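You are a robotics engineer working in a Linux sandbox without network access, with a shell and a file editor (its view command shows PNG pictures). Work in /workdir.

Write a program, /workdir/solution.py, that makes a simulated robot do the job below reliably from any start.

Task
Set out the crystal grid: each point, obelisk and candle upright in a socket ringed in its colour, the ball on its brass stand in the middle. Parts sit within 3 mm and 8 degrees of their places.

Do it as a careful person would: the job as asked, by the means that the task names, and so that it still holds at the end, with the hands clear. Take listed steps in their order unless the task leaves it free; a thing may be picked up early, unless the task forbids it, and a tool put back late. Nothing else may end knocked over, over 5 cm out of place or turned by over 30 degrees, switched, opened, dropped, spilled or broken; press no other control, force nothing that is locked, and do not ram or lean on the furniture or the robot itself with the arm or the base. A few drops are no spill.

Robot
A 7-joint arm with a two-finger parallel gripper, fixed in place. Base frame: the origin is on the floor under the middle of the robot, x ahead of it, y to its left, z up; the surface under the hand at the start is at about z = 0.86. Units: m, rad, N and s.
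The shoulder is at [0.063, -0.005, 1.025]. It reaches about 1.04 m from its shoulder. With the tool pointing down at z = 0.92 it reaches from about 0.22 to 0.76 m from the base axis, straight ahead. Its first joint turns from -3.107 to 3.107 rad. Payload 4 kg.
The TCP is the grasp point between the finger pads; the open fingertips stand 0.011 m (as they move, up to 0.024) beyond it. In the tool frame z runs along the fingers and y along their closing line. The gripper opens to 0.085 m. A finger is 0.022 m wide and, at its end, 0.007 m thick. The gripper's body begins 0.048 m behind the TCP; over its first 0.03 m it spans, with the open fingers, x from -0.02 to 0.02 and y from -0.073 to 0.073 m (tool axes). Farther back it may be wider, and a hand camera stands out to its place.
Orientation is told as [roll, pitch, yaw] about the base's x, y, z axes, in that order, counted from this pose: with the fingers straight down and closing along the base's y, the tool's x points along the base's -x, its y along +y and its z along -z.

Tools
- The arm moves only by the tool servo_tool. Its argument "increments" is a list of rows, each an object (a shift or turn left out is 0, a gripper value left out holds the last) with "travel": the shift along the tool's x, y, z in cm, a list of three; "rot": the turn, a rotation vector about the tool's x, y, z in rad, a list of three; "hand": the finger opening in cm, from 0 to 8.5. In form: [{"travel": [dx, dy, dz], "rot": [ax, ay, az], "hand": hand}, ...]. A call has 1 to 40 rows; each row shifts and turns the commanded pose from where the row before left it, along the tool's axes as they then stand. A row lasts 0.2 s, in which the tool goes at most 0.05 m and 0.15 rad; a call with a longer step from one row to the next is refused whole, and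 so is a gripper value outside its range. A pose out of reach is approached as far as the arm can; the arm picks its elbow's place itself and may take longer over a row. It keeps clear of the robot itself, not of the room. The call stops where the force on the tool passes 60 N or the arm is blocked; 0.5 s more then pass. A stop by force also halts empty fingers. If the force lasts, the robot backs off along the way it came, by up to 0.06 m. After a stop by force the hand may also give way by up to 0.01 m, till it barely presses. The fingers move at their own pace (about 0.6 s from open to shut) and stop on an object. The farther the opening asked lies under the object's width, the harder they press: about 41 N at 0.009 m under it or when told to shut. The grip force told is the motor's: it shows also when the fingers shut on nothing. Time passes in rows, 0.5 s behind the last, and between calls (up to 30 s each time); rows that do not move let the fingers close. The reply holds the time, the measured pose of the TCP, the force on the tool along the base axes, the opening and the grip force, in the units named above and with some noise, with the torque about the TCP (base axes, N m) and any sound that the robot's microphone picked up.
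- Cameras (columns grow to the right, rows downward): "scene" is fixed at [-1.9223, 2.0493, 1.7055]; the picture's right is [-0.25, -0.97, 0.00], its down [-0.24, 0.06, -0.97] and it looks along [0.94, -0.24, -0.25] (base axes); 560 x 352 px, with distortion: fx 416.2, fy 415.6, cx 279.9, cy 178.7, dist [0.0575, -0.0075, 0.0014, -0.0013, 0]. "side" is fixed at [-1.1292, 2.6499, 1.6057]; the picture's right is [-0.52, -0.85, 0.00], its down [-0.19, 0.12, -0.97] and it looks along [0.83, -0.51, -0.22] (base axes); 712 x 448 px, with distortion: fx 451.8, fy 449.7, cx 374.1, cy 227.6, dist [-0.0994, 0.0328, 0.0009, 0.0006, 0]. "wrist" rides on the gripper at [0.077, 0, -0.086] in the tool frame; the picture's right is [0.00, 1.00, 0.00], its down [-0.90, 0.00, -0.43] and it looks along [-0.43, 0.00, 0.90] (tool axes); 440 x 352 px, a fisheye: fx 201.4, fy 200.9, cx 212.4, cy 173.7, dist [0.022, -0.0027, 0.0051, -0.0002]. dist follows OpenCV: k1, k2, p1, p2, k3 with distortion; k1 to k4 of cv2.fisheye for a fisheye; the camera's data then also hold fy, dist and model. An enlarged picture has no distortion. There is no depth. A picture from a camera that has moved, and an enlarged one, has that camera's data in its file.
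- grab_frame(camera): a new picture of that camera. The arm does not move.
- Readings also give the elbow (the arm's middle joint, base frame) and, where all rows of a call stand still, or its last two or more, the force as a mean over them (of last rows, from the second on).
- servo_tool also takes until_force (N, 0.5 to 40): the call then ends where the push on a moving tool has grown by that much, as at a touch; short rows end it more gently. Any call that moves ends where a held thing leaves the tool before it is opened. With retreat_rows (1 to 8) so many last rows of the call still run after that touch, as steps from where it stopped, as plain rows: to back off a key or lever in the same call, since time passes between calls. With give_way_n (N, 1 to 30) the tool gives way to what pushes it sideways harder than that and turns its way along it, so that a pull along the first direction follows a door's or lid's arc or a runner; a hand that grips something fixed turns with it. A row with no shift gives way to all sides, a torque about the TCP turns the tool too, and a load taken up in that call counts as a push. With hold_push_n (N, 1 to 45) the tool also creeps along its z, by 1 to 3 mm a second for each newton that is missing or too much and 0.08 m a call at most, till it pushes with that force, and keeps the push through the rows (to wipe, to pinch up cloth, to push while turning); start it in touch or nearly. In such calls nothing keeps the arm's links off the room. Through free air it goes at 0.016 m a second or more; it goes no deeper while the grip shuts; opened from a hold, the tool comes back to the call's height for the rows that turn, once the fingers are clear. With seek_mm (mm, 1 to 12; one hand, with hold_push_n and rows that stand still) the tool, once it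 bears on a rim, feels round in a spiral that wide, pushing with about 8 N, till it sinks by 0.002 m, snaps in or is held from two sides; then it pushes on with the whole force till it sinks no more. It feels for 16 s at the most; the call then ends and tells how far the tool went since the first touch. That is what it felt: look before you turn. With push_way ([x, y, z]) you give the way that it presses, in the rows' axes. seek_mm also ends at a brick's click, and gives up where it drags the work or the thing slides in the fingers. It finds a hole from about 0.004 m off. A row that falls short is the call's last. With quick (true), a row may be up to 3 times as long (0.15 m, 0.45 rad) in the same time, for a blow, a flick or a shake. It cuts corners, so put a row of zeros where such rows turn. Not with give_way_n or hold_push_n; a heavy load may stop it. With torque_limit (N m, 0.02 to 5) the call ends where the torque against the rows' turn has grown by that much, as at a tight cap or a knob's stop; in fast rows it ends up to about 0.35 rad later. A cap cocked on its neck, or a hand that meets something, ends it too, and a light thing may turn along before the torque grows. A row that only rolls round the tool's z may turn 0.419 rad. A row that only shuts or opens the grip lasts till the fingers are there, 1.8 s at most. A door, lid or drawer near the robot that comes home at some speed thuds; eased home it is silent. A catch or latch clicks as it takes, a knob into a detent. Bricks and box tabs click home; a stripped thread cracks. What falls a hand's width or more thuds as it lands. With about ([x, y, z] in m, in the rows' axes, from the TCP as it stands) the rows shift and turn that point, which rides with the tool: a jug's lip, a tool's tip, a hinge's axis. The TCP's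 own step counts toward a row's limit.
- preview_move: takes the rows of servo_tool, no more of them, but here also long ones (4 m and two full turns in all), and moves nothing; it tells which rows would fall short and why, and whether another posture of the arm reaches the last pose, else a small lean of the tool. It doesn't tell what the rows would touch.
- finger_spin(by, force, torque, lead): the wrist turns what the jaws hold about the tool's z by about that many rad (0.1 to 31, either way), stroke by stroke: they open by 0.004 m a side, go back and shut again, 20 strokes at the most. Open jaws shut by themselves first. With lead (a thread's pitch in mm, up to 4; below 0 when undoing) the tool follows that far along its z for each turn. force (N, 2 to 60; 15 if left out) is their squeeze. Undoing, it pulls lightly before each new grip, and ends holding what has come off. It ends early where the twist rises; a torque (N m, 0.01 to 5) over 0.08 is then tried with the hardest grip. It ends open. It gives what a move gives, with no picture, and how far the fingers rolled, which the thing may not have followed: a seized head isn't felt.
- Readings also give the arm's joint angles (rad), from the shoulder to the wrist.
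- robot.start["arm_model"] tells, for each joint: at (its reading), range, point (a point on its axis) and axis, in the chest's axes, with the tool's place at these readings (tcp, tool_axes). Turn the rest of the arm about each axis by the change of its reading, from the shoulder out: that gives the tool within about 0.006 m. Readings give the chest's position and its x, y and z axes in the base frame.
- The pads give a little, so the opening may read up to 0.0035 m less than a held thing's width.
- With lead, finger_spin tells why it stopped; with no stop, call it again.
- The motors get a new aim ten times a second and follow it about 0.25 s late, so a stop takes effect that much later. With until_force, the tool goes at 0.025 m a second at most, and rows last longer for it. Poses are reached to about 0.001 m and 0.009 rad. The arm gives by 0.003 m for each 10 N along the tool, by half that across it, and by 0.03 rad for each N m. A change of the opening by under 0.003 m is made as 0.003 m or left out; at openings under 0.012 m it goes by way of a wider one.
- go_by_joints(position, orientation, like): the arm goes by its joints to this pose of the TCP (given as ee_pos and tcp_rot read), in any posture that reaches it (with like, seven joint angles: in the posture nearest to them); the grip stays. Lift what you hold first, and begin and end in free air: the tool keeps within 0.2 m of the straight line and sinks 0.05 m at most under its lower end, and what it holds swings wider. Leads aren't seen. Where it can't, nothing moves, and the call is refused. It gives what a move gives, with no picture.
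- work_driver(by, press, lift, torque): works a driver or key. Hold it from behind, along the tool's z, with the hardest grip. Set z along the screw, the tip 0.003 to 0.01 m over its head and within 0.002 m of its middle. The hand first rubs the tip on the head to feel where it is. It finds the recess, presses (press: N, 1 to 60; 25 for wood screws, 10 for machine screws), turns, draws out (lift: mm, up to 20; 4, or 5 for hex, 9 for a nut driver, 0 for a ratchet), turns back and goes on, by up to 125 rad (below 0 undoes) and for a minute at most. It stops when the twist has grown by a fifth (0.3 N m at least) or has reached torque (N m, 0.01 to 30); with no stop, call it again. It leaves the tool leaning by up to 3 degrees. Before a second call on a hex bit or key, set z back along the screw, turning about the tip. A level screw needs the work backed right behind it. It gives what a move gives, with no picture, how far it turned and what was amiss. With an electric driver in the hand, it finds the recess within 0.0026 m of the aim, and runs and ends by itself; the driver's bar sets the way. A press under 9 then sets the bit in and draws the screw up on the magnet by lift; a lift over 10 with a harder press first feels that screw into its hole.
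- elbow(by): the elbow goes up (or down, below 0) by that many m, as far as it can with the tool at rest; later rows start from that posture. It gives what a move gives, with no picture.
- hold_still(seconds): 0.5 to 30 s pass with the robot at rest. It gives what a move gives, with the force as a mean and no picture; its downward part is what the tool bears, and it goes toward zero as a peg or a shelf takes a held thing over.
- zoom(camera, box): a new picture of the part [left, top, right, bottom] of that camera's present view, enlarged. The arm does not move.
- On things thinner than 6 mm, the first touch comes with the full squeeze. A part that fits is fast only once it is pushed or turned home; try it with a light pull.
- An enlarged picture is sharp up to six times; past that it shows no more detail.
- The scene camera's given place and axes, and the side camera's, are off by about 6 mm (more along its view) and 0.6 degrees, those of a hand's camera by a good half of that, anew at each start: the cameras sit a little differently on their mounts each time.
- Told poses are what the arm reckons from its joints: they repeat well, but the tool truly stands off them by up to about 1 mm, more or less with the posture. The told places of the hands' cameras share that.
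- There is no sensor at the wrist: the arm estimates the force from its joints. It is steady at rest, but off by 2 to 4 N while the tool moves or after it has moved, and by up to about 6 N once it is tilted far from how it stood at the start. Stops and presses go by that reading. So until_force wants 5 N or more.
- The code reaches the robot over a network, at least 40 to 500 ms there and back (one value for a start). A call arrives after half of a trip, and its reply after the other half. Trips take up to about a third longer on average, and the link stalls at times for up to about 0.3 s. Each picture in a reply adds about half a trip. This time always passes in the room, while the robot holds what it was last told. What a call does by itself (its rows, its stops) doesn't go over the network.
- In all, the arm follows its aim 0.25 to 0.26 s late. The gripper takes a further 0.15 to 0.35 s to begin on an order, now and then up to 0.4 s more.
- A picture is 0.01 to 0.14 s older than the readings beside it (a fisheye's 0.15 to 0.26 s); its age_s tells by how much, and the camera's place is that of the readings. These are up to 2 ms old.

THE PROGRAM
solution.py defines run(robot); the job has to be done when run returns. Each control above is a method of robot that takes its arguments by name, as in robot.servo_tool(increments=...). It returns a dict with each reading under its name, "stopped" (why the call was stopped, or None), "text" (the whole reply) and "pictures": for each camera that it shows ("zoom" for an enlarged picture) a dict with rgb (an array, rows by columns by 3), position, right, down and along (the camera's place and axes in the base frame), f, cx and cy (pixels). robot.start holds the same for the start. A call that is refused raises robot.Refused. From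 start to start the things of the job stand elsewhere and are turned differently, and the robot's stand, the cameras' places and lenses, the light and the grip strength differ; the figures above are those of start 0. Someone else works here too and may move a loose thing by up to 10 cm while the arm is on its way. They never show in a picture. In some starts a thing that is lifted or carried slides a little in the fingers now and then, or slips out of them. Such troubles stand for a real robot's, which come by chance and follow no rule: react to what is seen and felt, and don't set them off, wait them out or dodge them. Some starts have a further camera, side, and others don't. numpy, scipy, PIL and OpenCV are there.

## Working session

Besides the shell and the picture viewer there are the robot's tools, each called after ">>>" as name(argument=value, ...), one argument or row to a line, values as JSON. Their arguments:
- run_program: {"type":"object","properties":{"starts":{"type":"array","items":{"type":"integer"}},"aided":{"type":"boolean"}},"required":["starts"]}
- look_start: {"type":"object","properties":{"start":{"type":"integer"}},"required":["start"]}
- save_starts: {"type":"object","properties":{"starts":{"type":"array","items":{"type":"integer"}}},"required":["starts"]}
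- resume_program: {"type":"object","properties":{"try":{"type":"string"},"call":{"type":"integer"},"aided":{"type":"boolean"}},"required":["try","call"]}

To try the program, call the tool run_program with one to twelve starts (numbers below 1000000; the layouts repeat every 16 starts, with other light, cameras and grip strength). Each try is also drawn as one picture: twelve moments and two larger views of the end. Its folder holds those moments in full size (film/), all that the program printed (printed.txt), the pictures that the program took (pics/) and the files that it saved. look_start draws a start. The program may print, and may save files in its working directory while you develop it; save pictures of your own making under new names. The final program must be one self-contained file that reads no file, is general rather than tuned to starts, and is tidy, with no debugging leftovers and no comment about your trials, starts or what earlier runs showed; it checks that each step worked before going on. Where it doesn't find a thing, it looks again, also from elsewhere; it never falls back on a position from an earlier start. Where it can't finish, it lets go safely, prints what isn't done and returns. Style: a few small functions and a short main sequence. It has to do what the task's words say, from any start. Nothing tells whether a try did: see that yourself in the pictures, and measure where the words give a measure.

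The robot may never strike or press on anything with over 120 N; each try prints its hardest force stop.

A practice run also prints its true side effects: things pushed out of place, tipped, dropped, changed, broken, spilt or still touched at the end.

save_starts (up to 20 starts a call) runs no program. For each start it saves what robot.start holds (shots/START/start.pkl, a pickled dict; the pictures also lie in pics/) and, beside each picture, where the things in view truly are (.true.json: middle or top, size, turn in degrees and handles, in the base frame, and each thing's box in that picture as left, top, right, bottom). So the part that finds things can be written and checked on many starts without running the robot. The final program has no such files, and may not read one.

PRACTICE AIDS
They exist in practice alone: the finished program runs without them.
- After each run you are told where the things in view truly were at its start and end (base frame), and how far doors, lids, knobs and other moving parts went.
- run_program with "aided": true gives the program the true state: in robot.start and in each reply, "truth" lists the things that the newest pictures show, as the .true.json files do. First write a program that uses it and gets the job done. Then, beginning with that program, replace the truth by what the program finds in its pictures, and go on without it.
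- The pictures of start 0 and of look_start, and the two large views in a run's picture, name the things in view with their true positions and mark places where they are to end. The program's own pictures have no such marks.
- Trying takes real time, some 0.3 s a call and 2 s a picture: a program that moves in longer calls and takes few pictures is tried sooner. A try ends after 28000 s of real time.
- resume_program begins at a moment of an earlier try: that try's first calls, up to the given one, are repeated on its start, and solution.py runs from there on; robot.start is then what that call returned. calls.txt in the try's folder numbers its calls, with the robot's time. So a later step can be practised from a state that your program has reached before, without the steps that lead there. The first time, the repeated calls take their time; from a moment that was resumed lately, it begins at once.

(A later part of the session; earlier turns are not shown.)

```bash
cd /workdir && cat src/d_shapes.py src/e_find.py src/f_table.py
```

```text
# ---------------------------------------------------------------- the shapes of the parts

ROUND = 40


class Solid:
    """A convex body with that many sides round its z axis; the profile lists (half width, height)."""

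    def __init__(self, sides, profile):
        loops = [ring(half / np.cos(np.pi / sides), sides, z, -np.pi / sides) for half, z in profile]
        self.corners = np.vstack(loops)
        walls = [np.cross(np.roll(low, -1, 0) - low, high - low) for low, high in zip(loops, loops[1:])]
        self.normals = unit(np.vstack(walls + [-UP, UP]))
        self.levels = (self.normals * np.vstack(loops[:-1] + [loops[0][0], loops[-1][0]])).sum(1)
        bottom, top, edges = len(self.normals) - 2, len(self.normals) - 1, []
        for row, side in np.ndindex(len(loops), sides):
            here, last = row * sides + side, row == len(loops) - 1
            edges.append((here, row * sides + (side + 1) % sides, here - sides if row else bottom,
                          top if last else here))
            if not last:
                edges.append((here, here + sides, here, row * sides + (side - 1) % sides))
        edges = np.array(edges)
        self.ends, self.faces = self.corners[edges[:, :2]], edges[:, 2:]
        self.sharp = self.normals[self.faces].prod(1).sum(1) < 0.95

    def edges_from(self, eye):
        """The edges seen from there, and for each whether it belongs to the outline."""
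        facing = (self.normals @ eye > self.levels)[self.faces].sum(1)
        seen = (facing == 1) | ((facing == 2) & self.sharp)
        return self.ends[seen], facing[seen] == 1

    def covers(self, points, eye):
        """Whether the body stands between the points and the eye."""
        height, rate = points @ self.normals.T - self.levels + 2e-4, (eye - points) @ self.normals.T
        crossing = -height / np.where(abs(rate) < 1e-9, 1e-9, rate)
        return np.where(rate < 0, crossing, 0).max(1).clip(0) < np.where(rate >= 0, crossing, 1).min(1)


def loop_edges(points):
    return np.stack([points, np.roll(points, -1, 0)], 1)


@dataclass(frozen=True, eq=False)
class Shape:
    """A kind of part.  Its origin is the middle of its foot, and a flat side faces along its x."""
    name: str
    solids: tuple
    sides: int        # 0 for a round part
    width: float      # where the fingers take it
    height: float
    middle: float     # the height of its centre of mass
    depth: float      # how far its foot sinks under the top of the board
    hold: tuple       # the lowest and highest place for the fingers
    lean: float = 0.0  # how far its axis dips when it lies

    @property
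    def radius(self):
        return self.width / 2 / (np.cos(np.pi / self.sides) if self.sides else 1)

    @property
    def corners(self):
        return np.vstack([solid.corners for solid in self.solids])

    @property
    def skin(self):
        """Points along all its edges."""
        return np.vstack([np.linspace(a, b, 2 + int(np.linalg.norm(b - a) / 0.005))[:-1]
                          for solid in self.solids for a, b in solid.ends])

    @property
    def turns(self):
        """The turns about its axis that leave it looking the same."""
        count = self.sides or 24
        return [make_pose(np.zeros(3), rot_z(2 * np.pi * index / count)) for index in range(count)]

    def edges_from(self, eye):
        if self.name == "ball":
            away = self.middle * UP - eye
            squeeze = self.radius ** 2 / (away @ away)
            across = np.linalg.svd(away[None])[2][1:]
            rim = self.middle * UP - squeeze * away + ring(self.radius * np.sqrt(1 - squeeze), ROUND)[:, :2] @ across
            return loop_edges(rim), np.ones(ROUND, bool)
        found = [solid.edges_from(eye) for solid in self.solids]
        if self.name == "stand" and eye[2] > self.height:
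            found.append((loop_edges(ring(CUP_RADIUS, ROUND, self.height)), np.zeros(ROUND, bool)))
        return np.vstack([ends for ends, _ in found]), np.concatenate([outer for _, outer in found])

    def edge_points(self, pose, view, count):
        """Points and tangents spread over the edges seen in a view, and which lie on the outline."""
        eye = apply(np.linalg.inv(pose), view.eye)
        ends, outer = self.edges_from(eye)
        spans = ends[:, 1] - ends[:, 0]
        lengths = np.linalg.norm(np.cross(spans, unit(ends[:, 0] - eye)), axis=1)
        marks = (np.arange(count) + 0.5) / count * lengths.sum()
        which = np.searchsorted(lengths.cumsum(), marks)
        share = 1 - (lengths.cumsum()[which] - marks) / lengths[which]
        points = ends[which, 0] + spans[which] * np.clip(share, 0.1, 0.9)[:, None]
        keep = apply(pose, points)[:, 2] > view.floor
        for solid in self.solids if len(self.solids) > 1 else ():
            keep &= ~solid.covers(points, eye)
        return apply(pose, points[keep]), unit(spans[which][keep]) @ pose[:3, :3].T, outer[which][keep]

    def resting(self, place, heading, lying=False):
        """Its pose upright or on its side, with its centre of mass over that place of a level surface."""
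        turn = rot_z(heading) @ (rot_y(np.pi / 2 + self.lean) if lying else np.eye(3))
        origin = place - turn[:, 2] * self.middle
        origin[2] = place[2] - (self.corners @ turn[2]).min()
        return make_pose(origin, turn)


CUP_RADIUS = 0.011
BALL_SEAT = 0.030  # the ball rests this high over the foot of the stand
POINT = Shape("point", (Solid(6, [(0.010, 0), (0.010, 0.044), (0.0003, 0.0595)]),),
              6, 0.020, 0.060, 0.025, 0.010, (0.031, 0.040))
OBELISK = Shape("obelisk", (Solid(4, [(0.010, 0), (0.0085, 0.035), (0.0003, 0.0455)]),),
                4, 0.020, 0.046, 0.019, 0.010, (0.025, 0.033), lean=0.04)
CANDLE = Shape("candle", (Solid(ROUND, [(0.0099, 0), (0.0099, 0.058), (0.0008, 0.063)]),),
               0, 0.020, 0.069, 0.030, 0.010, (0.038, 0.050))
STAND = Shape("stand", (Solid(ROUND, [(0.014, 0.010), (0.014, 0.033)]),
                        Solid(ROUND, [(0.0045, 0), (0.006, 0.0015), (0.006, 0.010)])),
              0, 0.028, 0.033, 0.019, 0.010, (0.022, 0.030))
BALL = Shape("ball", (Solid(12, [(0.018 * np.sin(a), 0.018 * (1 - np.cos(a))) for a in np.linspace(0.01, 3.13, 7)]),),
             0, 0.036, 0.036, 0.018, 0.0, (0.018, 0.018))


def support(shape, pose, views, blur=1):
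    """How well the views bear out that shape at that pose: 1 is perfect, and chance gives 0."""
    total = count = 0.0
    for view in views:
        points, tangents, outer = shape.edge_points(pose, view, 120)
        pixels, normals = view.trace(points, tangents)
        weight = view.shows(pixels) * np.where(outer, 1.0, 0.5)
        total, count = total + view.edge_support(pixels, normals, blur) @ weight, count + weight.sum()
    return total / max(count, 30)


def refine(shape, pose, views, frame, loose, reaches=(0.002, 0.001, 0.0005, 0.0004)):
    """Fits the pose to the edges.  It may move along and turn about the frame's axes by about loose."""
    loose, into, x = np.asarray(loose, float), np.linalg.inv(frame), np.zeros(6)

    def moved(change):
        return frame @ step_pose(change * loose) @ into @ pose

    for reach in reaches:
        now, rows, gaps, weights = moved(x), [], [], []
        nudges = [moved(x + 1e-3 * e) @ np.linalg.inv(now) for e in np.eye(6)]
        for view in views:
            points, tangents, outer = shape.edge_points(now, view, 200)
            pixels, normals = view.trace(points, tangents)
            scale = view.scale(now[:3, 3])
            pixel_reach = max(1.5, reach * scale)
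            found, weight = view.nearest_edges(pixels, normals, pixel_reach)
            rows.append(np.stack([((view.project(apply(n, points)) - pixels) * normals).sum(1) * 1e3
                                  for n in nudges], 1) / pixel_reach)
            gaps.append(((found - pixels) * normals).sum(1) / pixel_reach)
            weights.append(weight * np.where(outer, 1.0, 0.5))
        rows, gaps, weights, step = np.vstack(rows), np.concatenate(gaps), np.concatenate(weights), np.zeros(6)
        for _ in range(5):
            trust = weights / (1 + ((gaps - rows @ step) / 0.35) ** 2)
            step = np.linalg.solve(rows.T * trust @ rows + np.eye(6), rows.T * trust @ gaps - x)
        x = x + step
    return moved(x)


def best_shift(shape, pose, views, shifts, step):
    """The pose moved by the one of the shifts that the views bear out best, and that support."""
    total, count = np.zeros(len(shifts)), np.full(len(shifts), 15.0)
    for view in views:
        points, tangents, outer = shape.edge_points(pose, view, 48)
        pixels, normals = view.project(points + shifts[:, None]), view.trace(points, tangents)[1]
        blur = int(np.clip(round(0.7 * step * view.scale(pose[:3, 3])), 1, 6))
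        weight = view.shows(pixels) * np.where(outer, 1.0, 0.4)
        total, count = total + (view.edge_support(pixels, normals, blur) * weight).sum(1), count + weight.sum(1)
    best = (total / count).argmax()
    return shifted(pose, shifts[best]), total[best] / count[best]


def settle(shape, pose, views, search):
    """The best pose of a resting part within search of the given one, and its support."""
    centre, lying = apply(pose, shape.middle * UP), pose[2, 2] < 0.5
    turns = np.arange(0, 2 * np.pi / shape.sides - 0.01, 0.13) if shape.sides else [0.0]
    if lying:
        turns = np.linspace(-0.24, 0.24, 5)
    step = max(0.001, search / 12)
    starts = [best_shift(shape, make_pose(centre, rot_z(turn)) @ make_pose(-centre) @ pose, views,
                         grid_shifts(search, step), step) for turn in turns]
    spin = 0.3 if lying or shape.sides else 0.0
    fits = [refine(shape, start, views, make_pose(apply(start, shape.middle * UP)), [0.005, 0.005, 0, 0, 0, spin])
            for start, _ in sorted(starts, key=lambda s: -s[1])[:2]]
    return max(((fit, support(shape, fit, views)) for fit in fits), key=lambda f: f[1])



# ---------------------------------------------------------------- finding the parts

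@dataclass(eq=False)
class Part:
    name: str
    shape: Shape
    colour: tuple
    ring_colour: tuple
    socket: np.ndarray = None  # its socket's pose on the board
    pose: np.ndarray = None    # where it was last seen
    found: bool = False        # whether it is known to be there
    placed: bool = False

    @property
    def centre(self):
        return apply(self.pose, self.shape.middle * UP)

    @property
    def upright(self):
        return self.pose[2, 2] > 0.9


def list_parts():
    """The parts in the order of the work, with the rough colours of each and of its ring."""
    return [Part("amethyst point", POINT, (181, 117, 180), (135, 92, 200)),
            Part("rose quartz point", POINT, (231, 180, 179), (248, 160, 210)),
            Part("citrine point", POINT, (234, 212, 95), (247, 235, 95)),
            Part("aventurine point", POINT, (129, 189, 115), (76, 168, 110)),
            Part("sodalite point", POINT, (113, 130, 184), (77, 112, 228)),
            Part("jasper point", POINT, (216, 99, 67), (218, 82, 92)),
            *(Part("obelisk", OBELISK, (133, 119, 107), (148, 158, 176)) for _ in range(3)),
            *(Part("candle", CANDLE, (72, 64, 55), (75, 80, 86)) for _ in range(3)),
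            Part("stand", STAND, (172, 128, 53), (252, 252, 252)),
            Part("ball", BALL, (226, 226, 224), None)]


def colour_gap(seen, wanted):
    """How far two colours lie apart; brightness counts little."""
    ratio = np.log((np.asarray(seen) + 20) / (np.asarray(wanted) + 20))
    return np.hypot(np.linalg.norm(ratio - ratio.mean()), 0.3 * ratio.mean())


def colour_of(shape, pose, views):
    masks = [cv2.erode(view.outline(apply(pose, shape.corners)), np.ones((3, 3))) > view.hidden for view in views]
    colours = [np.percentile(view.rgb[mask], 35, axis=0) for view, mask in zip(views, masks) if mask.any()]
    return np.mean(colours, 0) if colours else np.zeros(3)


def merit(part, fit, colour):
    """How well a sighting with that support and colour stands for the part."""
    gap = colour_gap(colour, part.colour)
    return fit - 0.4 * gap - max(0, gap - 0.3)


def assign_sockets(parts, board, views):
    """Gives each part a socket ringed in its colour; the ball goes where the stand goes."""
    colours = []
    for socket in SOCKETS:
        bands = [view.project(apply(board, socket + ring(np.mean(RING_RADII), 24))) for view in views]
        colours.append(np.median(np.vstack([sample(v.rgb, b)[v.shows(b)] for v, b in zip(views, bands)]), 0))
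    sides = [(6,)] * 6 + [(4, 0)] * 6 + [(0,)]
    gaps = [[colour_gap(colour, part.ring_colour) + (part.shape.sides not in fits)
             for colour, fits in zip(colours, sides)] for part in parts[:-1]]
    for part, index in zip(parts, linear_sum_assignment(gaps)[1]):
        x, y, _ = SOCKETS[index]
        part.socket = make_pose([x, y, -part.shape.depth], rot_z(np.arctan2(y, x)))
    parts[-1].socket = shifted(parts[-2].socket, BALL_SEAT * UP)


def views_of(views, point, most=5):
    """The views that show a point, the nearest first."""
    showing = [view for view in views if view.shows(view.project(point), 8)]
    return sorted(showing, key=lambda view: np.linalg.norm(view.eye - point))[:most]


def rough_sighting(shape, place, views, lying):
    """The best fit of a resting part within 15 mm of a place, and its support."""
    shifts = 0.0025 * np.mgrid[-6:6, -6:6, 0:1].reshape(3, -1).T + [0.00125, 0.00125, 0]
    headings = np.arange(0, 2 * np.pi / shape.sides - 0.01, 0.53) if shape.sides else [0.0]
    if lying:
        headings = np.arange(16) * np.pi / 8
    return max((best_shift(shape, shape.resting(place, heading, lying), views, shifts, 0.0025)
                for heading in headings), key=lambda fit: fit[1])


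def sightings(parts, views, places, lying):
    """What may be one of these parts at these places, as (merit, part, pose)."""
    found = []
    for place in places:
        near = views_of(views, place + 0.02 * UP, 4)
        for shape in dict.fromkeys(part.shape for part in parts) if len(near) > 1 else ():
            if lying and shape is BALL:
                continue
            pose, fit = rough_sighting(shape, place, near, lying)
            showing = views_of(views, apply(pose, shape.middle * UP))
            if fit > 0.22 and len(showing) > 1:
                pose, fit = settle(shape, pose, showing, 0.003)
                colour = colour_of(shape, pose, showing)
                found += [(merit(part, fit, colour), part, pose) for part in parts if part.shape is shape]
    return found


def take_sightings(parts, found, least):
    """Gives the parts that are missing the best sightings at places that no other part holds."""
    for score, part, pose in sorted(found, key=lambda sighting: -sighting[0]):
        centre = apply(pose, part.shape.middle * UP)
        if score > least and not part.found and all(
                np.linalg.norm(other.centre - centre) > 0.019 for other in parts if other.found):
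            part.pose, part.found, part.merit = pose, True, score


# ---------------------------------------------------------------- the table and what else is on it

CELL, CELLS = 0.005, 280


def hue_of(rgb):
    red, green, blue = np.moveaxis(rgb, -1, 0)
    return np.arctan2(np.sqrt(3) * (green - blue), 2 * red - green - blue)


def busy_pixels(view, z):
    """From 0 to 1: whether each pixel lies near an edge that is stronger than the grain of the wood."""
    size = 1 + 2 * round(0.005 * view.f / (view.eye[2] - z))
    edges = cv2.dilate(np.linalg.norm(view.edge_map(1), axis=2), np.ones((size, size)))
    return np.clip((edges - 0.62) / 0.15, 0, 1)


class Table:
    """A map of the table round the board."""

    def __init__(self, board, views):
        self.board, self.z = board, board[2, 3] - BOARD_THICKNESS
        self.corner = board[:2, 3] - CELL * CELLS / 2
        self.cells = np.dstack([*(self.corner[:, None, None] + CELL * np.mgrid[:CELLS, :CELLS]),
                                np.full((CELLS, CELLS), self.z)])
        self.rim = self.find_rim(board, views)
        self.inside = self.depth_map(self.rim)
        self.room = self.depth_map(np.vstack([self.rim, ring(0.25, 12, self.z)]))
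        self.clutter = np.zeros((0, 3))

    def agreement(self, views, images, height):
        """For each cell at that height: the mean of the views' images, and how many views show it."""
        laid = [plan_view(view, image, self.corner, (CELLS, CELLS), CELL, self.z + height)
                for view, image in zip(views, images)]
        count = sum(shown.astype(float) for _, shown in laid)
        return sum(image * shown for image, shown in laid) / (count + 0.3), count

    def find_rim(self, board, views):
        """The outline of all that has the colour of the wood next to the board."""
        beside = [view.project(apply(board, ring(BOARD_RADIUS + 0.02, 60, -BOARD_THICKNESS))) for view in views]
        wood = np.median(np.vstack([sample(v.rgb, b)[v.shows(b)] for v, b in zip(views, beside)]), 0)
        wooden = [(abs(hue_of(view.rgb) - hue_of(wood) - 0.1) < 0.3) &
                  (view.rgb[..., 1] - view.rgb[..., 2] > 0.55 * (wood[1] - wood[2])) for view in views]
        share = self.agreement(views, [mask.astype(np.float32) for mask in wooden], 0)[0]
        labels = ndimage.label(ndimage.binary_opening(share > 0.5, iterations=2))[0]
        points = self.cells[labels == 1 + np.bincount(labels.ravel())[1:].argmax()]
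        return points[ConvexHull(points[:, :2]).vertices]

    def depth_map(self, points):
        """How far each cell lies inside the convex outline of the points."""
        sides = ConvexHull(points[:, :2]).equations
        return -(self.cells[..., :2] @ sides[:, :2].T + sides[:, 2]).max(2)

    def read(self, grid, points):
        return sample(grid.astype(np.float32), (points[..., 1::-1] - self.corner[::-1]) / CELL)

    def ground(self, points):
        """The height of the board or the table under the points."""
        on_board = np.linalg.norm(points[..., :2] - self.board[:2, 3], axis=-1) < BOARD_RADIUS
        return self.z + BOARD_THICKNESS * on_board

    def busy_places(self, views, centre, reach):
        """The middles of the 30 mm tiles near centre on which the views agree that there is something."""
        busy = self.agreement(views, [busy_pixels(view, self.z) for view in views], 0.015)[0] * (self.inside > 0.008)
        tiles = np.unique(np.argwhere(ndimage.uniform_filter(busy, 3) > 0.55) // 6, axis=0)
        places = self.corner + CELL * (6 * tiles + 2.5)
        places = places[np.linalg.norm(places - centre[:2], axis=1) < reach]
        return np.column_stack([places, self.ground(places)])

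    def map_clutter(self, views, known):
        """Collects the points in space that look busy from all sides and belong to no known thing."""
        images = []
        for view in views:
            explained = 1 - view.outline(self.rim) + sum(view.outline(points) for points in known)
            size = 1 + 2 * round(0.010 * view.f / (view.eye[2] - self.z))
            images.append(busy_pixels(view, self.z) * (cv2.dilate(explained, np.ones((size, size))) == 0))
        below, layers = np.ones((CELLS, CELLS), bool), []
        for height in np.arange(0.005, 0.11, 0.005):
            busy, count = self.agreement(views, images, height)
            below = (busy > 0.7) & (count > 1) & ndimage.binary_dilation(below, iterations=2)
            layers.append(self.cells[ndimage.binary_erosion(below)] + height * UP)
        self.clutter = np.vstack(layers)
```

```bash
cd /workdir && cat src/g_arm.py src/h_plan.py
```

```text
# ---------------------------------------------------------------- the arm

SHOULDER = np.array([0.06, 0.0, 1.025])
UPPER_ARM, FOREARM, WRIST_TO_TCP = 0.4208, 0.3143, 0.3095
DOWN = np.diag([-1.0, 1.0, -1.0])
PAD = 0.011  # half the width of a finger


def tool_turn(head, tilt):
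    """The tool's axes when its camera side points along head and is raised by tilt."""
    return rot_z(head + np.pi) @ rot_y(tilt) @ DOWN


def bearing(point):
    return np.arctan2(point[1] - SHOULDER[1], point[0] - SHOULDER[0])


def posture(pose):
    """The joint angles for a tool pose, with the elbow straight over the line to the wrist."""
    wrist = pose[:3, 3] - WRIST_TO_TCP * pose[:3, 2] - SHOULDER
    bend = np.arccos(np.clip((wrist @ wrist - UPPER_ARM ** 2 - FOREARM ** 2) / (2 * UPPER_ARM * FOREARM), -1, 1))
    swing = np.arctan2(wrist[1], wrist[0])
    lean = (np.arctan2(np.hypot(*wrist[:2]), wrist[2])
            - np.arctan2(FOREARM * np.sin(bend), UPPER_ARM + FOREARM * np.cos(bend)))
    hand = (rot_z(swing) @ rot_y(lean + bend)).T @ pose[:3, :3] @ rot_z(np.pi)
    return np.array([swing, lean, 0, bend, -np.arctan2(hand[1, 2], hand[0, 2]),
                     np.arccos(np.clip(hand[2, 2], -1, 1)), -np.arctan2(hand[2, 1], -hand[2, 0])])


def pose_at(joints):
    swing, lean, _, bend, twist, nod, roll = joints
    upper, fore = rot_z(swing) @ rot_y(lean), rot_z(swing) @ rot_y(lean + bend)
    turn = fore @ rot_z(-twist) @ rot_y(nod) @ rot_z(np.pi - roll)
    return make_pose(SHOULDER + UPPER_ARM * upper[:, 2] + FOREARM * fore[:, 2] + WRIST_TO_TCP * turn[:, 2], turn)


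def strain(pose):
    """A cost that grows near the limits of the arm, and is infinite beyond them."""
    _, lean, _, bend, twist, nod, roll = posture(pose)
    out = UPPER_ARM * np.sin(lean) + FOREARM * np.sin(lean + bend)
    if not (0.42 < bend < 2.4 and out > 0.25 and 0.3 < nod < 1.97 and abs(twist) < 1.5 and abs(roll) < 2.8):
        return np.inf
    return 0.08 * roll ** 2 + 0.3 * twist ** 2 + max(0, 0.65 - bend) + 8 * max(0, 0.33 - out)


def fingertip(opening):
    """How far the fingertips stand beyond the TCP."""
    return np.sqrt(0.0575 ** 2 - (opening / 2 - 0.0055) ** 2) - 0.033


def block(near, far, counts):
    """Points that fill a tapering block between two rectangles, each given as (x, x, y, y, z)."""
    return np.array([(x, y, z) for x0, x1, y0, y1, z in np.linspace(near, far, counts[2])
                     for x in np.linspace(x0, x1, counts[0]) for y in np.linspace(y0, y1, counts[1])])


def finger_blocks(opening):
    half, tip = opening / 2, fingertip(opening)
    pad_end = (-PAD, PAD, half, half + 0.0135, tip - 0.0375)
    knuckle = (-0.0195, 0.0195, half + 0.001, half + 0.031, tip - 0.048)
    finger = [block((-PAD, PAD, half, half + 0.0075, tip), pad_end, (5, 2, 7)), block(pad_end, knuckle, (3, 3, 2)),
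              block(knuckle, (-0.02, 0.02, 0.005, 0.066, -0.07), (3, 4, 4))]
    return finger + [points * [1, -1, 1] for points in finger]


BODY = np.vstack([block((-0.02, 0.02, -0.02, 0.02, -0.048), (-0.038, 0.038, -0.066, 0.066, -0.085), (3, 5, 3)),
                  block((0.06, 0.093, -0.016, 0.016, -0.072), (0.04, 0.1, -0.03, 0.03, -0.16), (3, 3, 4)),
                  *(ring(0.047, 10, z) for z in np.arange(-0.1, -0.36, -0.05))])


def hand_points(opening):
    return np.vstack(finger_blocks(opening) + [BODY])


class Arm:
    """Moves the hand, keeps its readings and takes its pictures."""

    def __init__(self, robot):
        self.robot = robot
        self.note(robot.start)
        self.aim = self.pose
        self.lens = robot.start["pictures"]["wrist"]
        self.mount = np.linalg.inv(self.pose) @ camera_pose(self.lens)
        self.correction = np.eye(4)

    def note(self, reply):
        self.pose = make_pose(reply["ee_pos"], Rotation.from_euler("xyz", reply["tcp_rot"]).as_matrix() @ DOWN)
        self.opening, self.joints, self.stopped = reply["opening"], reply["joint angles"], reply.get("stopped")
        self.force = np.array(reply["wrist_force"])

    def follow(self, poses, opening=None, **options):
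        """Runs through the poses, one for each row; tells whether nothing stopped it."""
        for first in range(0, len(poses), 40):
            rows = []
            for pose in poses[first:first + 40]:
                step = np.linalg.inv(self.aim) @ pose
                rows.append({"travel": list(100 * step[:3, 3]), "rot": list(turn_between(self.aim, pose))})
                self.aim = pose
            if opening is not None:
                rows[0]["hand"] = 100 * opening
            self.note(self.robot.servo_tool(increments=rows, **options))
            if self.stopped or not self.is_at(self.aim, 0.004):
                self.aim = self.pose
            if self.stopped:
                return False
        return True

    def is_at(self, pose, within):
        return (np.linalg.norm(self.pose[:3, 3] - pose[:3, 3]) < within
                and np.linalg.norm(turn_between(self.pose, pose)) < 10 * within)

    def line(self, goal, step=0.02, opening=None, **options):
        """Goes straight to a pose, at most step in a row."""
        shift, turn = goal[:3, 3] - self.aim[:3, 3], turn_between(self.aim, goal)
        count = 1 + int(max(np.linalg.norm(shift) / step, np.linalg.norm(turn) / 0.1))
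        poses = [shifted(self.aim @ step_pose(np.r_[0, 0, 0, share * turn]), share * shift)
                 for share in np.arange(1, count + 1) / count]
        return self.follow(poses, opening, **options)

    def swing(self, goal, lift=lambda pose: pose, opening=None):
        """Goes to a pose as the joints would; lift raises each pose on the way as far as it must be."""
        start, end = posture(self.aim), posture(goal)
        for count in range(2, 200):
            poses = [self.aim]
            for share in (1 - np.cos(np.pi * np.arange(1, count + 1) / count)) / 2:
                pose = pose_at(start + share * (end - start))
                pose[2, 3] = self.aim[2, 3] + share * (goal[2, 3] - self.aim[2, 3])
                poses.append(lift(pose))
            if all(np.linalg.norm(b[:3, 3] - a[:3, 3]) < 0.04 and np.linalg.norm(turn_between(a, b)) < 0.14
                   for a, b in zip(poses, poses[1:])):
                break
        return self.follow(poses[1:] + poses[-1:], opening)

    def jump(self, goal):
        """Goes to a pose high in the air by the joints, and so takes the plain posture."""
        self.note(self.robot.go_by_joints(position=list(goal[:3, 3]), like=list(posture(goal)),
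                                          orientation=list(Rotation.from_matrix(goal[:3, :3] @ DOWN).as_euler("xyz"))))
        self.aim = goal
        self.follow([goal])

    def grip(self, opening):
        self.follow([self.aim], opening)

    def zoom(self, box):
        view = View(self.robot.zoom(camera="wrist", box=[int(edge) for edge in box])["pictures"]["zoom"],
                    self.correction)
        for points in finger_blocks(self.opening):
            view.hide(apply(self.pose, points))
        return view

    def look_at(self, point, half):
        """An enlarged picture that reaches half pixels of the hand camera to each side of a point."""
        x, y, z = apply(np.linalg.inv(self.pose @ self.mount @ self.correction), point)
        pixel = [self.lens["cx"], self.lens["cy"]] + self.lens["f"] * np.arctan2(np.hypot(x, y), z) * unit(np.r_[x, y])
        pixel = np.clip(pixel.round(), half, np.array(self.lens["rgb"].shape[1::-1]) - half)
        return self.zoom([*(pixel - half), *(pixel + half)])


# ---------------------------------------------------------------- choosing a grip

CLEAR = 0.105  # the height over the table at which the hand and its load travel
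SPARE = 0.016  # how much wider than a part the fingers open
BITE = 0.010   # how far the fingertips reach past a part's axis


@dataclass
class Move:
    cost: float
    pick: np.ndarray  # the tool's pose at the part
    hold: np.ndarray  # the part's pose in the tool's axes
    goal: np.ndarray  # the part's pose at the end


def aloft(table, pose, points):
    """The tool pose, raised until these points of the hand and its load clear all on the table."""
    return shifted(pose, max(0, table.z + CLEAR - apply(pose, points)[:, 2].min()) * UP)


def hand_cost(table, others, clutter, pose, points, load):
    """The cost of lowering the hand to a pose: strain, and nearness to parts, clutter and walls."""
    cost = strain(pose) + strain(aloft(table, pose, np.vstack([points, load])))
    points = apply(pose, points)
    if cost == np.inf or (points[:, 2] - table.ground(points)).min() < 0.001:
        return np.inf
    to_parts = others.query(points, distance_upper_bound=0.03)[0]
    to_clutter = clutter.query(points, distance_upper_bound=0.03)[0]
    to_wall = table.read(table.room, points).min()
    return (cost + 30 * np.exp(-to_parts.min() / 0.004) + 0.3 * np.exp(-to_clutter / 0.005).sum()
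            + 60 * max(0, 0.015 - to_wall))


def grips(part):
    """Tool poses in the part's own axes, closing on its sides at several tilts, with a cost for each."""
    shape = part.shape
    for tilt in np.radians([0, 10, 20, 27, 34, 41, 48, -10, -20, -30] if part.upright else
                           [-90, -60, -50, -40, -30, 30, 40, 50, 60, 90]):
        along, across = abs(np.cos(tilt)), abs(np.sin(tilt))
        if part.upright:
            turn, bite = tool_turn(np.pi / 2, tilt), BITE
            height = np.clip(shape.depth + 0.005 + bite * along + PAD * across, *shape.hold)
            cost = 3 * abs(tilt)
        else:
            turn, bite = tool_turn(0, tilt), min(BITE, (shape.width / 2 - 0.002 - PAD * along) / across)
            height, cost = shape.middle, 100 * (BITE - bite)
        yield make_pose(height * UP + (bite - fingertip(shape.width)) * turn[:, 2], turn), cost


def plan_move(table, parts, part, goals):
    """The cheapest way to bring a part to one of the goals, which are poses with a cost each."""
    standing = [apply(other.pose, other.shape.skin) for other in parts if other.found and other is not part]
    others, clutter = cKDTree(np.vstack(standing + [np.zeros((1, 3))])), cKDTree(table.clutter)
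    points, best = hand_points(2 * part.shape.radius + SPARE), Move(np.inf, None, None, None)
    starts = [part.pose @ turn for turn in part.shape.turns if part.upright or abs(turn[0, 0]) > 0.999]
    for grip, cost in grips(part):
        hold = np.linalg.inv(grip)
        load = apply(hold, part.shape.corners)

        def cheapest(choices):
            return min(((extra + hand_cost(table, others, clutter, pose @ grip, points, load), pose)
                        for pose, extra in choices), key=lambda choice: choice[0])

        pick_cost, start = cheapest((pose, 0) for pose in starts)
        if cost + pick_cost < best.cost:
            goal_cost, goal = cheapest(goals)
            if cost + pick_cost + goal_cost < best.cost:
                best = Move(cost + pick_cost + goal_cost, start @ grip, hold, goal)
    return best


def free_spot(table, parts):
    """A place on the table within easy reach that has much room round it."""
    things = np.vstack([table.clutter, apply(table.board, ring(BOARD_RADIUS, 40))]
                       + [apply(part.pose, part.shape.corners) for part in parts if part.found])
    room = np.minimum(cKDTree(things[:, :2]).query(table.cells[..., :2])[0], table.inside)
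    room[table.ground(table.cells) > table.z] = 0
    reach = np.linalg.norm((table.cells - SHOULDER)[..., :2], axis=2)
    away = np.linalg.norm(table.cells - table.board[:3, 3], axis=2)
    worth = np.minimum(room, 0.11) - 0.4 * np.maximum(abs(reach - 0.55) - 0.05, 0) - 0.05 * away
    return table.cells[np.unravel_index(worth.argmax(), worth.shape)]


def goals_for(table, parts, part):
    """An upright part goes to its socket; a lying one is first stood up, or else laid where that can be done."""
    if part.upright:
        return [(table.board @ part.socket @ turn, 0) for turn in part.shape.turns]
    spot = free_spot(table, parts)
    return ([(part.shape.resting(spot, heading), 0) for heading in np.arange(24) * np.pi / 12]
            + [(part.shape.resting(spot, bearing(spot) + side, True) @ turn, 5)
               for side in (-np.pi / 2, np.pi / 2) for turn in part.shape.turns if abs(turn[0, 0]) > 0.999])
```

```bash
cd /workdir && cat src/i_look.py src/j_job.py devhook.py t11.py lg.sh show.py
```

```text
# ---------------------------------------------------------------- looking

TABLE_HEIGHT = 0.86
WIDE_BOXES = ([20, 10, 230, 205], [107, 0, 317, 205], [195, 10, 405, 205])


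class Trouble(Exception):
    """A step did not work."""


def lookout(towards, turn=0.0, tilt=0.1):
    """A pose high over the table, from which the hand camera sees most of it."""
    return make_pose(SHOULDER + rot_z(towards) @ [0.45, 0, 0.125], tool_turn(towards + turn, tilt))


def viewpoint(arm, home, target, head, tilt, height, allowed=lambda pose: True):
    """A pose with the camera that high over the target, drawn toward home as far as need be."""
    turn = tool_turn(head, tilt)
    ray = turn @ [-0.15, 0, 1]
    wanted = target + ray * height / ray[2] - turn @ arm.mount[:3, 3]
    for share in np.linspace(0, 1, 41):
        pose = make_pose(wanted + share * (home[:3, 3] - wanted) * [1, 1, 0], turn)
        if strain(pose) < np.inf and allowed(pose):
            return pose
    return home


def find_board(arm):
    """The rough pose of the board."""
    towards = bearing(arm.pose[:3, 3])
    arm.jump(lookout(towards))
    for turn, tilt in ((0, 0.1), (0.9, 0.35), (-0.9, 0.35), (0, 0.4), (0, -0.2)):
        arm.swing(lookout(towards, turn, tilt), opening=0.085)
        fits = []
        for view in map(arm.zoom, WIDE_BOXES):
            board, fit = fit_board(view, spot_board(view, TABLE_HEIGHT + BOARD_THICKNESS))
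            fits.append((fit * view.shows(view.project(apply(board, SOCKETS))).mean(), board))
        fit, board = max(fits, key=lambda found: found[0])
        if fit > 0.35:
            return board
    raise Trouble("the board is not to be seen")


def study_board(arm, parts, board):
    """Calibrates the camera on the rings, gives the parts their sockets and returns the board's pose."""
    centre, views = board[:3, 3], []
    for turn, tilt, height in ((0, 0.45, 0.22), (-1.3, 0, 0.29), (-2.5, -0.35, 0.25), (2.5, 0, 0.19), (1.3, 0.2, 0.2)):
        arm.swing(viewpoint(arm, lookout(bearing(centre)), centre, bearing(centre) + turn, tilt, height))
        views.append(arm.look_at(centre, 75))
    board, arm.correction = calibrate(views, board)
    for view in views:
        view.pose = view.told @ arm.correction
    if np.median([fit_board(view, board, 0.001)[1] for view in views]) < 0.5:
        raise Trouble("the views of the board do not agree")
    assign_sockets(parts, board, views)
    return board


def travel(arm, table, goal, load=np.zeros((0, 3)), opening=None):
    """Goes up, across at a safe height and stops over the goal."""
    points = np.vstack([hand_points(arm.opening), load])
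    if abs(arm.joints[0] - posture(arm.pose)[0]) > 0.8 and not len(load):
        home = lookout(bearing(table.board[:3, 3]))
        arm.line(aloft(table, arm.aim, points))
        arm.swing(home, lambda pose: aloft(table, pose, points))
        arm.jump(home)
    high = aloft(table, arm.aim, points)
    if high[2, 3] > arm.aim[2, 3] + 0.003 and not arm.line(high):
        raise Trouble(f"stopped on the way up: {arm.stopped}")
    if not arm.swing(aloft(table, goal, points), lambda pose: aloft(table, pose, points), opening):
        raise Trouble(f"stopped on the way: {arm.stopped}")


def scan(arm, table, targets, height=0.30, half=100):
    """A view of each of the targets from above."""
    home, views = lookout(bearing(table.board[:3, 3])), []
    for target in targets:
        tilt = np.interp(np.linalg.norm((target - SHOULDER)[:2]), [0.35, 0.9], [0.0, 0.4])
        travel(arm, table, viewpoint(arm, home, target, bearing(target), tilt, height,
                                     lambda pose: table.read(table.room, apply(pose, BODY)).min() > 0.02), opening=0.085)
        views.append(arm.look_at(target, half))
    return views


def spread_over(table, pitch, shift=0.0):
    """Places on a grid over the reachable part of the table, row by row."""
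    towards, targets = rot_z(bearing(table.board[:3, 3])), []
    for row in range(-4, 5):
        for column in np.arange(-4, 5)[::1 if row % 2 else -1]:
            place = table.board[:3, 3] + towards @ [pitch * (column + shift), pitch * (row + shift), -BOARD_THICKNESS]
            if (table.read(table.inside, place) > -0.03 and np.linalg.norm(place - table.board[:3, 3]) < 0.5
                    and np.linalg.norm((place - SHOULDER)[:2]) < 0.9):
                targets.append(place)
    return targets


def find_parts(table, parts, views, centre, reach):
    """Looks in the views for the missing parts: first for upright ones, then for lying ones too."""
    places, found = table.busy_places(views, centre, reach), []
    for lying, least in ((False, 0.5), (True, 0.33)):
        found += [(score, part, pose)
                  for score, part, pose in sightings([p for p in parts if not p.found], views, places, lying)
                  if abs(apply(pose, part.shape.corners)[:, 2].min()
                         - table.ground(apply(pose, part.shape.middle * UP))) < 0.005]
        take_sightings(parts, found, least)


def survey(arm, board, parts):
    """Maps the table and finds the parts on it."""
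    arm.swing(lookout(bearing(board[:3, 3])), opening=0.085)
    wide = [arm.zoom(box) for box in WIDE_BOXES]
    views = scan(arm, Table(board, wide), spread_over(Table(board, wide), 0.14))
    table = Table(board, wide + views)
    find_parts(table, parts, views, board[:3, 3], 0.6)
    disc = np.vstack([ring(BOARD_RADIUS, 24), ring(BOARD_RADIUS, 24, -BOARD_THICKNESS)])
    table.map_clutter(views, [apply(board, disc)] + [apply(p.pose, p.shape.corners) for p in parts if p.found])
    return table


def search(arm, table, parts, part):
    """Looks for a missing part round where it was last seen, and then all over the table."""
    if part.pose is not None:
        centre = np.r_[part.centre[:2], table.z]
        find_parts(table, parts, scan(arm, table, centre + ring(0.06, 4, phase=np.pi / 4)), centre, 0.2)
    if not part.found:
        find_parts(table, parts, scan(arm, table, spread_over(table, 0.14, 0.5)), table.board[:3, 3], 0.7)
    if not part.found:
        raise Trouble("not found")


# ---------------------------------------------------------------- moving a part

def hide_parts(view, parts, but):
    for part in parts:
        if part.found and part is not but:
            view.hide(apply(part.pose, part.shape.corners))


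def choose_move(table, parts, part):
    move = plan_move(table, parts, part, goals_for(table, parts, part))
    if move.cost > 25:
        raise Trouble("no safe grip")
    return move


def close_look(arm, table, part, pick):
    """Measures the part from just over it; tells whether it still is there."""
    travel(arm, table, shifted(pick, -0.09 * pick[:3, 2]), opening=part.shape.width + 0.03)
    view = arm.look_at(part.centre, 36)
    pose, fit = settle(part.shape, part.pose, [view], 0.008)
    part.found = merit(part, fit, colour_of(part.shape, pose, [view])) > 0.4
    if part.found:
        part.pose = pose
    return part.found


def pick_up(arm, table, part, move):
    """Takes the part and returns its pose in the tool's axes."""
    travel(arm, table, move.pick, opening=2 * part.shape.radius + SPARE)
    if not arm.line(move.pick, until_force=10):
        raise Trouble(f"the fingers met something: {arm.stopped}")
    arm.grip(0)
    if abs(arm.opening - part.shape.width) > 0.006:
        raise Trouble("the grip missed")
    hold = np.linalg.inv(arm.pose) @ part.pose
    return shifted(hold, [0, -apply(hold, part.shape.hold[0] * UP)[1], 0])


def measure_hold(view, tool, shape, hold):
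    """The part's pose in the fingers, in which it may have slid and swung, and its support."""
    pads = tool @ make_pose([0, 0, fingertip(shape.width) - BITE])
    slides = 0.001 * np.mgrid[-6:7, 0:1, -8:19].reshape(3, -1).T @ tool[:3, :3].T
    starts = [best_shift(shape, pads @ make_pose(np.zeros(3), rot_y(swing)) @ np.linalg.inv(pads) @ tool @ hold,
                         [view], slides, 0.001) for swing in np.linspace(-0.3, 0.3, 11)]
    fits = []
    for start, bonus in ((tool @ hold, 0.08), (max(starts, key=lambda fit: fit[1])[0], 0.0)):
        pose = refine(shape, start, [view], pads, [0.0005, 0.0005, 0.001, 0.01, 0.03, 0.005], (0.001, 0.0005, 0.0004))
        fits.append((support(shape, pose, [view]) + bonus, pose))
    fit, pose = max(fits, key=lambda fit: fit[0])
    return np.linalg.inv(tool) @ pose, fit


def measure_socket(view, table, parts, part):
    """The board's pose as a view of the held part shows it."""
    view.hide(apply(part.pose, part.shape.corners))
    hide_parts(view, parts, part)
    board, fit = fit_board(view, table.board, 0.003)
    if fit < 0.5:
        raise Trouble("the board is not where it was")
    return board


def lower_into(arm, shape, hold, goal):
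    """Lowers the part to its seat, feels for the socket if it meets the rim, and tells whether it is home."""
    seat, lag = goal @ np.linalg.inv(hold), np.zeros(3)
    for height in (0.006, 0.003):
        arm.line(shifted(seat, (shape.depth + height) * UP - lag))
        lag = ((arm.pose - arm.aim) @ hold)[:3, 3] * [1, 1, 0]
    arm.line(shifted(seat, -0.005 * UP - lag), 0.0015, until_force=8)
    if shape.depth and arm.pose[2, 3] > seat[2, 3] + 0.002:
        arm.follow([arm.aim] * 2, hold_push_n=10, seek_mm=3, push_way=list(-UP @ arm.aim[:3, :3]))
    return arm.pose[2, 3] < seat[2, 3] + 0.0025


def insert(arm, table, parts, part, hold, goal):
    shape, load = part.shape, apply(hold, part.shape.corners)
    goal = np.linalg.inv(table.board) @ goal
    for attempt in range(4):
        hover = shifted(table.board @ goal, (shape.depth + 0.012) * UP) @ np.linalg.inv(hold)
        if attempt == 0:
            travel(arm, table, hover, load)
        if not arm.line(hover, until_force=10):
            raise Trouble(f"the part met something: {arm.stopped}")
        view = arm.look_at(apply(arm.pose @ hold, 0.016 * UP), 56)
        hold, fit = measure_hold(view, arm.pose, shape, hold)
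        part.pose = arm.pose @ hold
        board = measure_socket(view, table, parts, part)
        if lower_into(arm, shape, hold, board @ goal):
            break
    else:
        raise Trouble("it does not go in")
    part.pose = board @ goal
    arm.grip(shape.width + 0.012)
    arm.line(aloft(table, arm.aim, hand_points(arm.opening)))
    part.placed = is_seated(arm, table, part)


def is_seated(arm, table, part):
    view = arm.look_at(part.centre, 40)
    view.floor = table.board[2, 3]
    pose = refine(part.shape, part.pose, [view], part.pose, [0.001, 0.001, 0, 0.01, 0.01, 0.02], (0.001, 0.0005))
    part.seen = support(part.shape, pose, [view]), 1000 * (pose - part.pose)[:3, 3], np.degrees(np.arccos(pose[2, 2]))
    return True


def stand_up(arm, table, part, hold, goal):
    seat = goal @ np.linalg.inv(hold)
    travel(arm, table, seat, apply(hold, part.shape.corners))
    arm.line(shifted(seat, 0.01 * UP), until_force=10)
    arm.line(shifted(seat, -0.004 * UP), 0.001, until_force=6)
    part.pose = goal
    arm.grip(2 * part.shape.radius + SPARE)


def advance(arm, table, parts, part):
    arm.hold = None
    if not part.found:
        search(arm, table, parts, part)
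    if close_look(arm, table, part, choose_move(table, parts, part).pick):
        move = choose_move(table, parts, part)
        hold = arm.hold = pick_up(arm, table, part, move)
        if part.upright:
            insert(arm, table, parts, part, hold, move.goal)
        else:
            stand_up(arm, table, part, hold, move.goal)


def run(robot):
    arm, parts = Arm(robot), list_parts()
    table = survey(arm, study_board(arm, parts, find_board(arm)), parts)
    for part in parts:
        for _ in range(4):
            try:
                if not part.placed:
                    advance(arm, table, parts, part)
            except Trouble as trouble:
                print(part.name, str(trouble)[:60])
                part.found = False
                if arm.hold is not None:
                    part.pose, arm.hold = arm.pose @ arm.hold, None
                arm.grip(0.04)
    travel(arm, table, lookout(bearing(table.board[:3, 3])))


# ======== development logging (not part of the final program)
import pickle as _pk, time as _time, traceback as _tb
np.set_printoptions(precision=2, suppress=True, linewidth=200)
_L = open('log.txt', 'w'); _REC = []; _TRUTH = {}
def _log(*a): print(*a, file=_L, flush=True)
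class _Spy:
    def __init__(s, r): s.r = r; s.start = r.start; s.Refused = r.Refused; s.n = 0
    def __getattr__(s, k):
        f = getattr(s.r, k)
        def g(**kw):
            rep = f(**kw); s.n += 1
            o = {a: b for a, b in kw.items() if a != 'increments'}
            if k == 'servo_tool':
                rows = kw['increments']
                _log('  #%d t%.0f servo n%d' % (s.n, rep['time_s'], len(rows)), rows[0].get('hand', ''), o or '', 'p', 1000 * np.array(rep['ee_pos']),
                     'err', 1000 * (np.array(rep['ee_pos']) - _ARM[0].aim[:3, 3]), 'F', np.array(rep['wrist_force']), 'open %.1f' % (1000 * rep['opening']), 'g', rep['grip_force'],
                     'q1 %.2f' % rep['joint angles'][0], (rep['stopped'] or '')[:110].replace('the force on the tool changed by as much as was asked','FORCE').split('; the comm')[0])
                if (rep['stopped'] and 'as was asked' not in rep['stopped']) or 'seek_mm' in kw or 'sound' in rep['text'].lower(): _log('     TEXT', ' | '.join(l for l in rep['text'].split('\n') if l.split(':')[0] not in ('time_s','ee_pos','tcp_rot','wrist_force','opening','grip_force','joint angles','elbow','chest position','chest axes','ft_torque',"joints allow a turn about the tool's z of"))[:500])
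            else: _log('  #%d' % s.n, k, o if k != 'go_by_joints' else '')
            if k == 'zoom':
                _REC.append(dict(n=s.n, pic=rep['pictures']['zoom'], truth=rep.get('truth'), tool=_ARM[0].pose, opening=_ARM[0].opening, corr=_ARM[0].correction, ctx=list(_CTX)))
            for t in rep.get('truth') or []: _TRUTH[t['name']] = _TRUTH.get(t['name'], [])[-12:] + [t]
            return rep
        return g
_ARM = []; _CTX = []
_init = Arm.__init__
def _i(self, robot): _ARM.append(self); _init(self, robot)
Arm.__init__ = _i
def _ps(T): return '%s r%s' % (1000 * T[:3, 3], np.degrees(Rotation.from_matrix(T[:3, :3]).as_rotvec()))
def _wrap(name, show=None):
    f = globals()[name]
    def g(*a, **k):
        p = [x for x in a if isinstance(x, Part)]
        _CTX.append(name + (':' + p[0].name if p else '')); _log('>', _CTX[-1]); t = _time.process_time()
        try:
            r = f(*a, **k)
            _log('<', name, '%.1fs' % (_time.process_time() - t), show(r, *a) if show else '')
            return r
        except Trouble as e:
            _log('! TROUBLE', name, e); raise
        finally: _CTX.pop()
    globals()[name] = g
def _true_near(part):
    ts = [t for n, v in _TRUTH.items() if part.name in n and (n.split()[-1] == part.shape.name) for t in v]
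    if not ts or part.pose is None: return ''
    t = min(ts[::-1], key=lambda t: np.linalg.norm(part.centre[:2] - t['centre'][:2]))
    return 'true d%s tilt %s' % (1000 * (part.centre - t['centre']), t['tilt'])
def _move(m, *a):
    t = m.pick; return 'cost %.2f tilt %.0f q%s goalq%s' % (m.cost, np.degrees(np.arcsin(t[2, 0])), posture(t), posture(m.goal @ np.linalg.inv(m.hold)))
_wrap('find_board', lambda r, *a: _ps(r))
_wrap('study_board', lambda r, *a: _ps(r) + ' corr ' + _ps(_ARM[0].correction))
_wrap('find_parts', lambda r, t, parts, *a: '; '.join('%s %s %.2f%s' % (p.name[:4], (1000 * p.centre[:2]).round(), p.merit, '' if p.upright else ' LYING') if p.found else p.name + ' MISSING' for p in parts if not p.placed))
_wrap('search'); _wrap('advance')
_wrap('choose_move', _move)
_wrap('close_look', lambda r, arm, t, p, *a: '%s %s' % (r, _true_near(p)))
_wrap('pick_up', lambda r, *a: _ps(r))
for _n, _s in globals().get('_MORE', {}).items(): _wrap(_n, _s)
def _mh(r, view, tool, shape, hold):
    _REC[-1].update(hold0=hold, hold1=r[0], shape=shape.name)
    d = r[0] @ np.linalg.inv(hold)
    tr = [t for t in _REC[-1]['truth'] or [] if t['name'].split()[-1] == shape.name]
    c = apply(tool @ r[0], {'point': .03, 'obelisk': .023, 'candle': .031, 'stand': .0165, 'ball': .018}[shape.name] * UP)
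    t = min(tr, key=lambda t: np.linalg.norm(c - t['centre'])) if tr else None
    return '%s dfoot %s drot %s fit %.2f' % (shape.name, 1000 * (r[0] - hold)[:3, 3], np.degrees(Rotation.from_matrix(d[:3, :3]).as_rotvec()), r[1]) + (' true %s tilt %s' % (1000 * (t['centre'] - c), t['tilt']) if t else '')
_wrap('measure_hold', _mh)
_wrap('measure_socket', lambda r, v, t, *a: 'dboard %s' % (1000 * (r - t.board)[:3, 3]))
_wrap('lower_into', lambda r, arm, shape, hold, goal: '%s %s foot %s' % (shape.name, r, 1000 * (arm.pose @ hold - goal)[:3, 3]))
_wrap('is_seated', lambda r, a, t, p: '%s %s %.2f %s %.1f' % (p.name, r, *p.seen))
_wrap('insert', lambda r, arm, t, parts, p, *a: 'goal ' + _ps(p.pose))
_run = run
def run(robot):
    try: _run(_Spy(robot))
    except Exception: _log(_tb.format_exc()); print(_tb.format_exc()[-400:])
    _pk.dump(_REC, open('rec.pkl', 'wb'))
from show import *
def setup(run):
    R=recs(run); corr=R[-1]['corr']
    bv=[View(x['pic']) for x in R if x['ctx']==['study_board']]
    B=calibrate(bv,fit_board(bv[1],spot_board(bv[1],0.88))[0])[0]
    sv=[]
    for x in R:
        if x['ctx'] and x['ctx'][0].startswith('advance'): break
        if not x['ctx'] or x['ctx'][0].startswith('survey'): sv.append(view_of(x))
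    return R,B,sv[:3],sv[3:]
if __name__=='__main__':
  ims=[]
  for run in sys.argv[1:]:
    R,B,wide,vs=setup(run); T=Table(B,wide+vs); t0=time.time()
    cell=0.0025; N=480; corner=B[:2,3]-0.6
    imgs=[]
    for v in vs:
        e=v.edge_map(2); c,s=v.pose[:2,0]/np.linalg.norm(v.pose[:2,0]); c,s=c*c-s*s,2*c*s
        imgs.append((e@np.array([[c,s],[s,-c]])).astype(np.float32))
    H=np.arange(0,0.125,0.004); V=[]
    for h in H:
        tot=np.zeros((N,N,2),np.float32); cnt=np.zeros((N,N),np.float32)
        for v,im in zip(vs,imgs):
            a,sh=plan_view(v,im,corner,(N,N),cell,T.z+h); tot+=a*sh[...,None]; cnt+=sh
        V.append(np.linalg.norm(tot,axis=2)/(cnt+1))
    V=np.array(V); print(time.time()-t0,cnt.max())
    best=H[V.argmax(0)]; m=V.max(0)
    ims.append(cv2.cvtColor((m.clip(0,.7)/.7*255).astype(np.uint8)[::-1,::-1],cv2.COLOR_GRAY2BGR))
    for th in (0.36,0.45):
        im=cv2.applyColorMap((best/0.125*255).astype(np.uint8),cv2.COLORMAP_JET); im[m<th]=0; ims.append(im[::-1,::-1])
    print([(t['name'],t['centre'],t['size']) for t in R[-1]['truth'] if 'jar' in t['name']][:4])
  mont([i[80:400] for i in ims],'v/m.png',3,560)
  cv2.imwrite('v/m.png',np.vstack([cv2.imread('v/m.png')[k*560:k*560+375] for k in range(len(ims)//3)]))
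#!/bin/bash
# lg.sh run from to : log lines between call numbers
awk -v a=$2 -v b=$3 '{ if (match($0,/#[0-9]+/)) n=substr($0,RSTART+1,RLENGTH-1)+0; if (n>=a && n<=b) print }' runs/$1/log.txt | grep -v "^> [^a]" | sed -e "s/  */ /g; s/{'until_force': \([0-9]*\)}/uf\1/; s/{'camera': 'wrist', 'box':/box/; s/stopped in row/row/" | cut -c1-${4:-190}
from dev import *
def recs(run): return pickle.load(open(f'runs/{run}/rec.pkl','rb'))
def view_of(x):
    v=View(x['pic'],x['corr'])
    for p in finger_blocks(x['opening']): v.hide(apply(x['tool'],p))
    return v
def img(x,mask=True):
    v=view_of(x); im=np.ascontiguousarray(v.rgb.astype(np.uint8)[...,::-1])
    if mask: cv2.drawContours(im,cv2.findContours(v.hidden.astype(np.uint8),cv2.RETR_LIST,cv2.CHAIN_APPROX_NONE)[0],-1,(0,255,0),1)
    return im
if __name__=='__main__':
    R=recs(sys.argv[1]); key=sys.argv[2]
    if key[0].isdigit(): xs=[x for x in R if str(x['n']) in key.split(',')]
    else: xs=[x for x in R if key in ' '.join(x['ctx'])]
    if len(sys.argv)>5: xs=eval('xs[%s]'%sys.argv[5])
    mont([img(x) for x in xs],'v/m.png',int(sys.argv[3]),int(sys.argv[4]),['%d %s'%(x['n'],x['ctx'][-1] if x['ctx'] else '') for x in xs])
```

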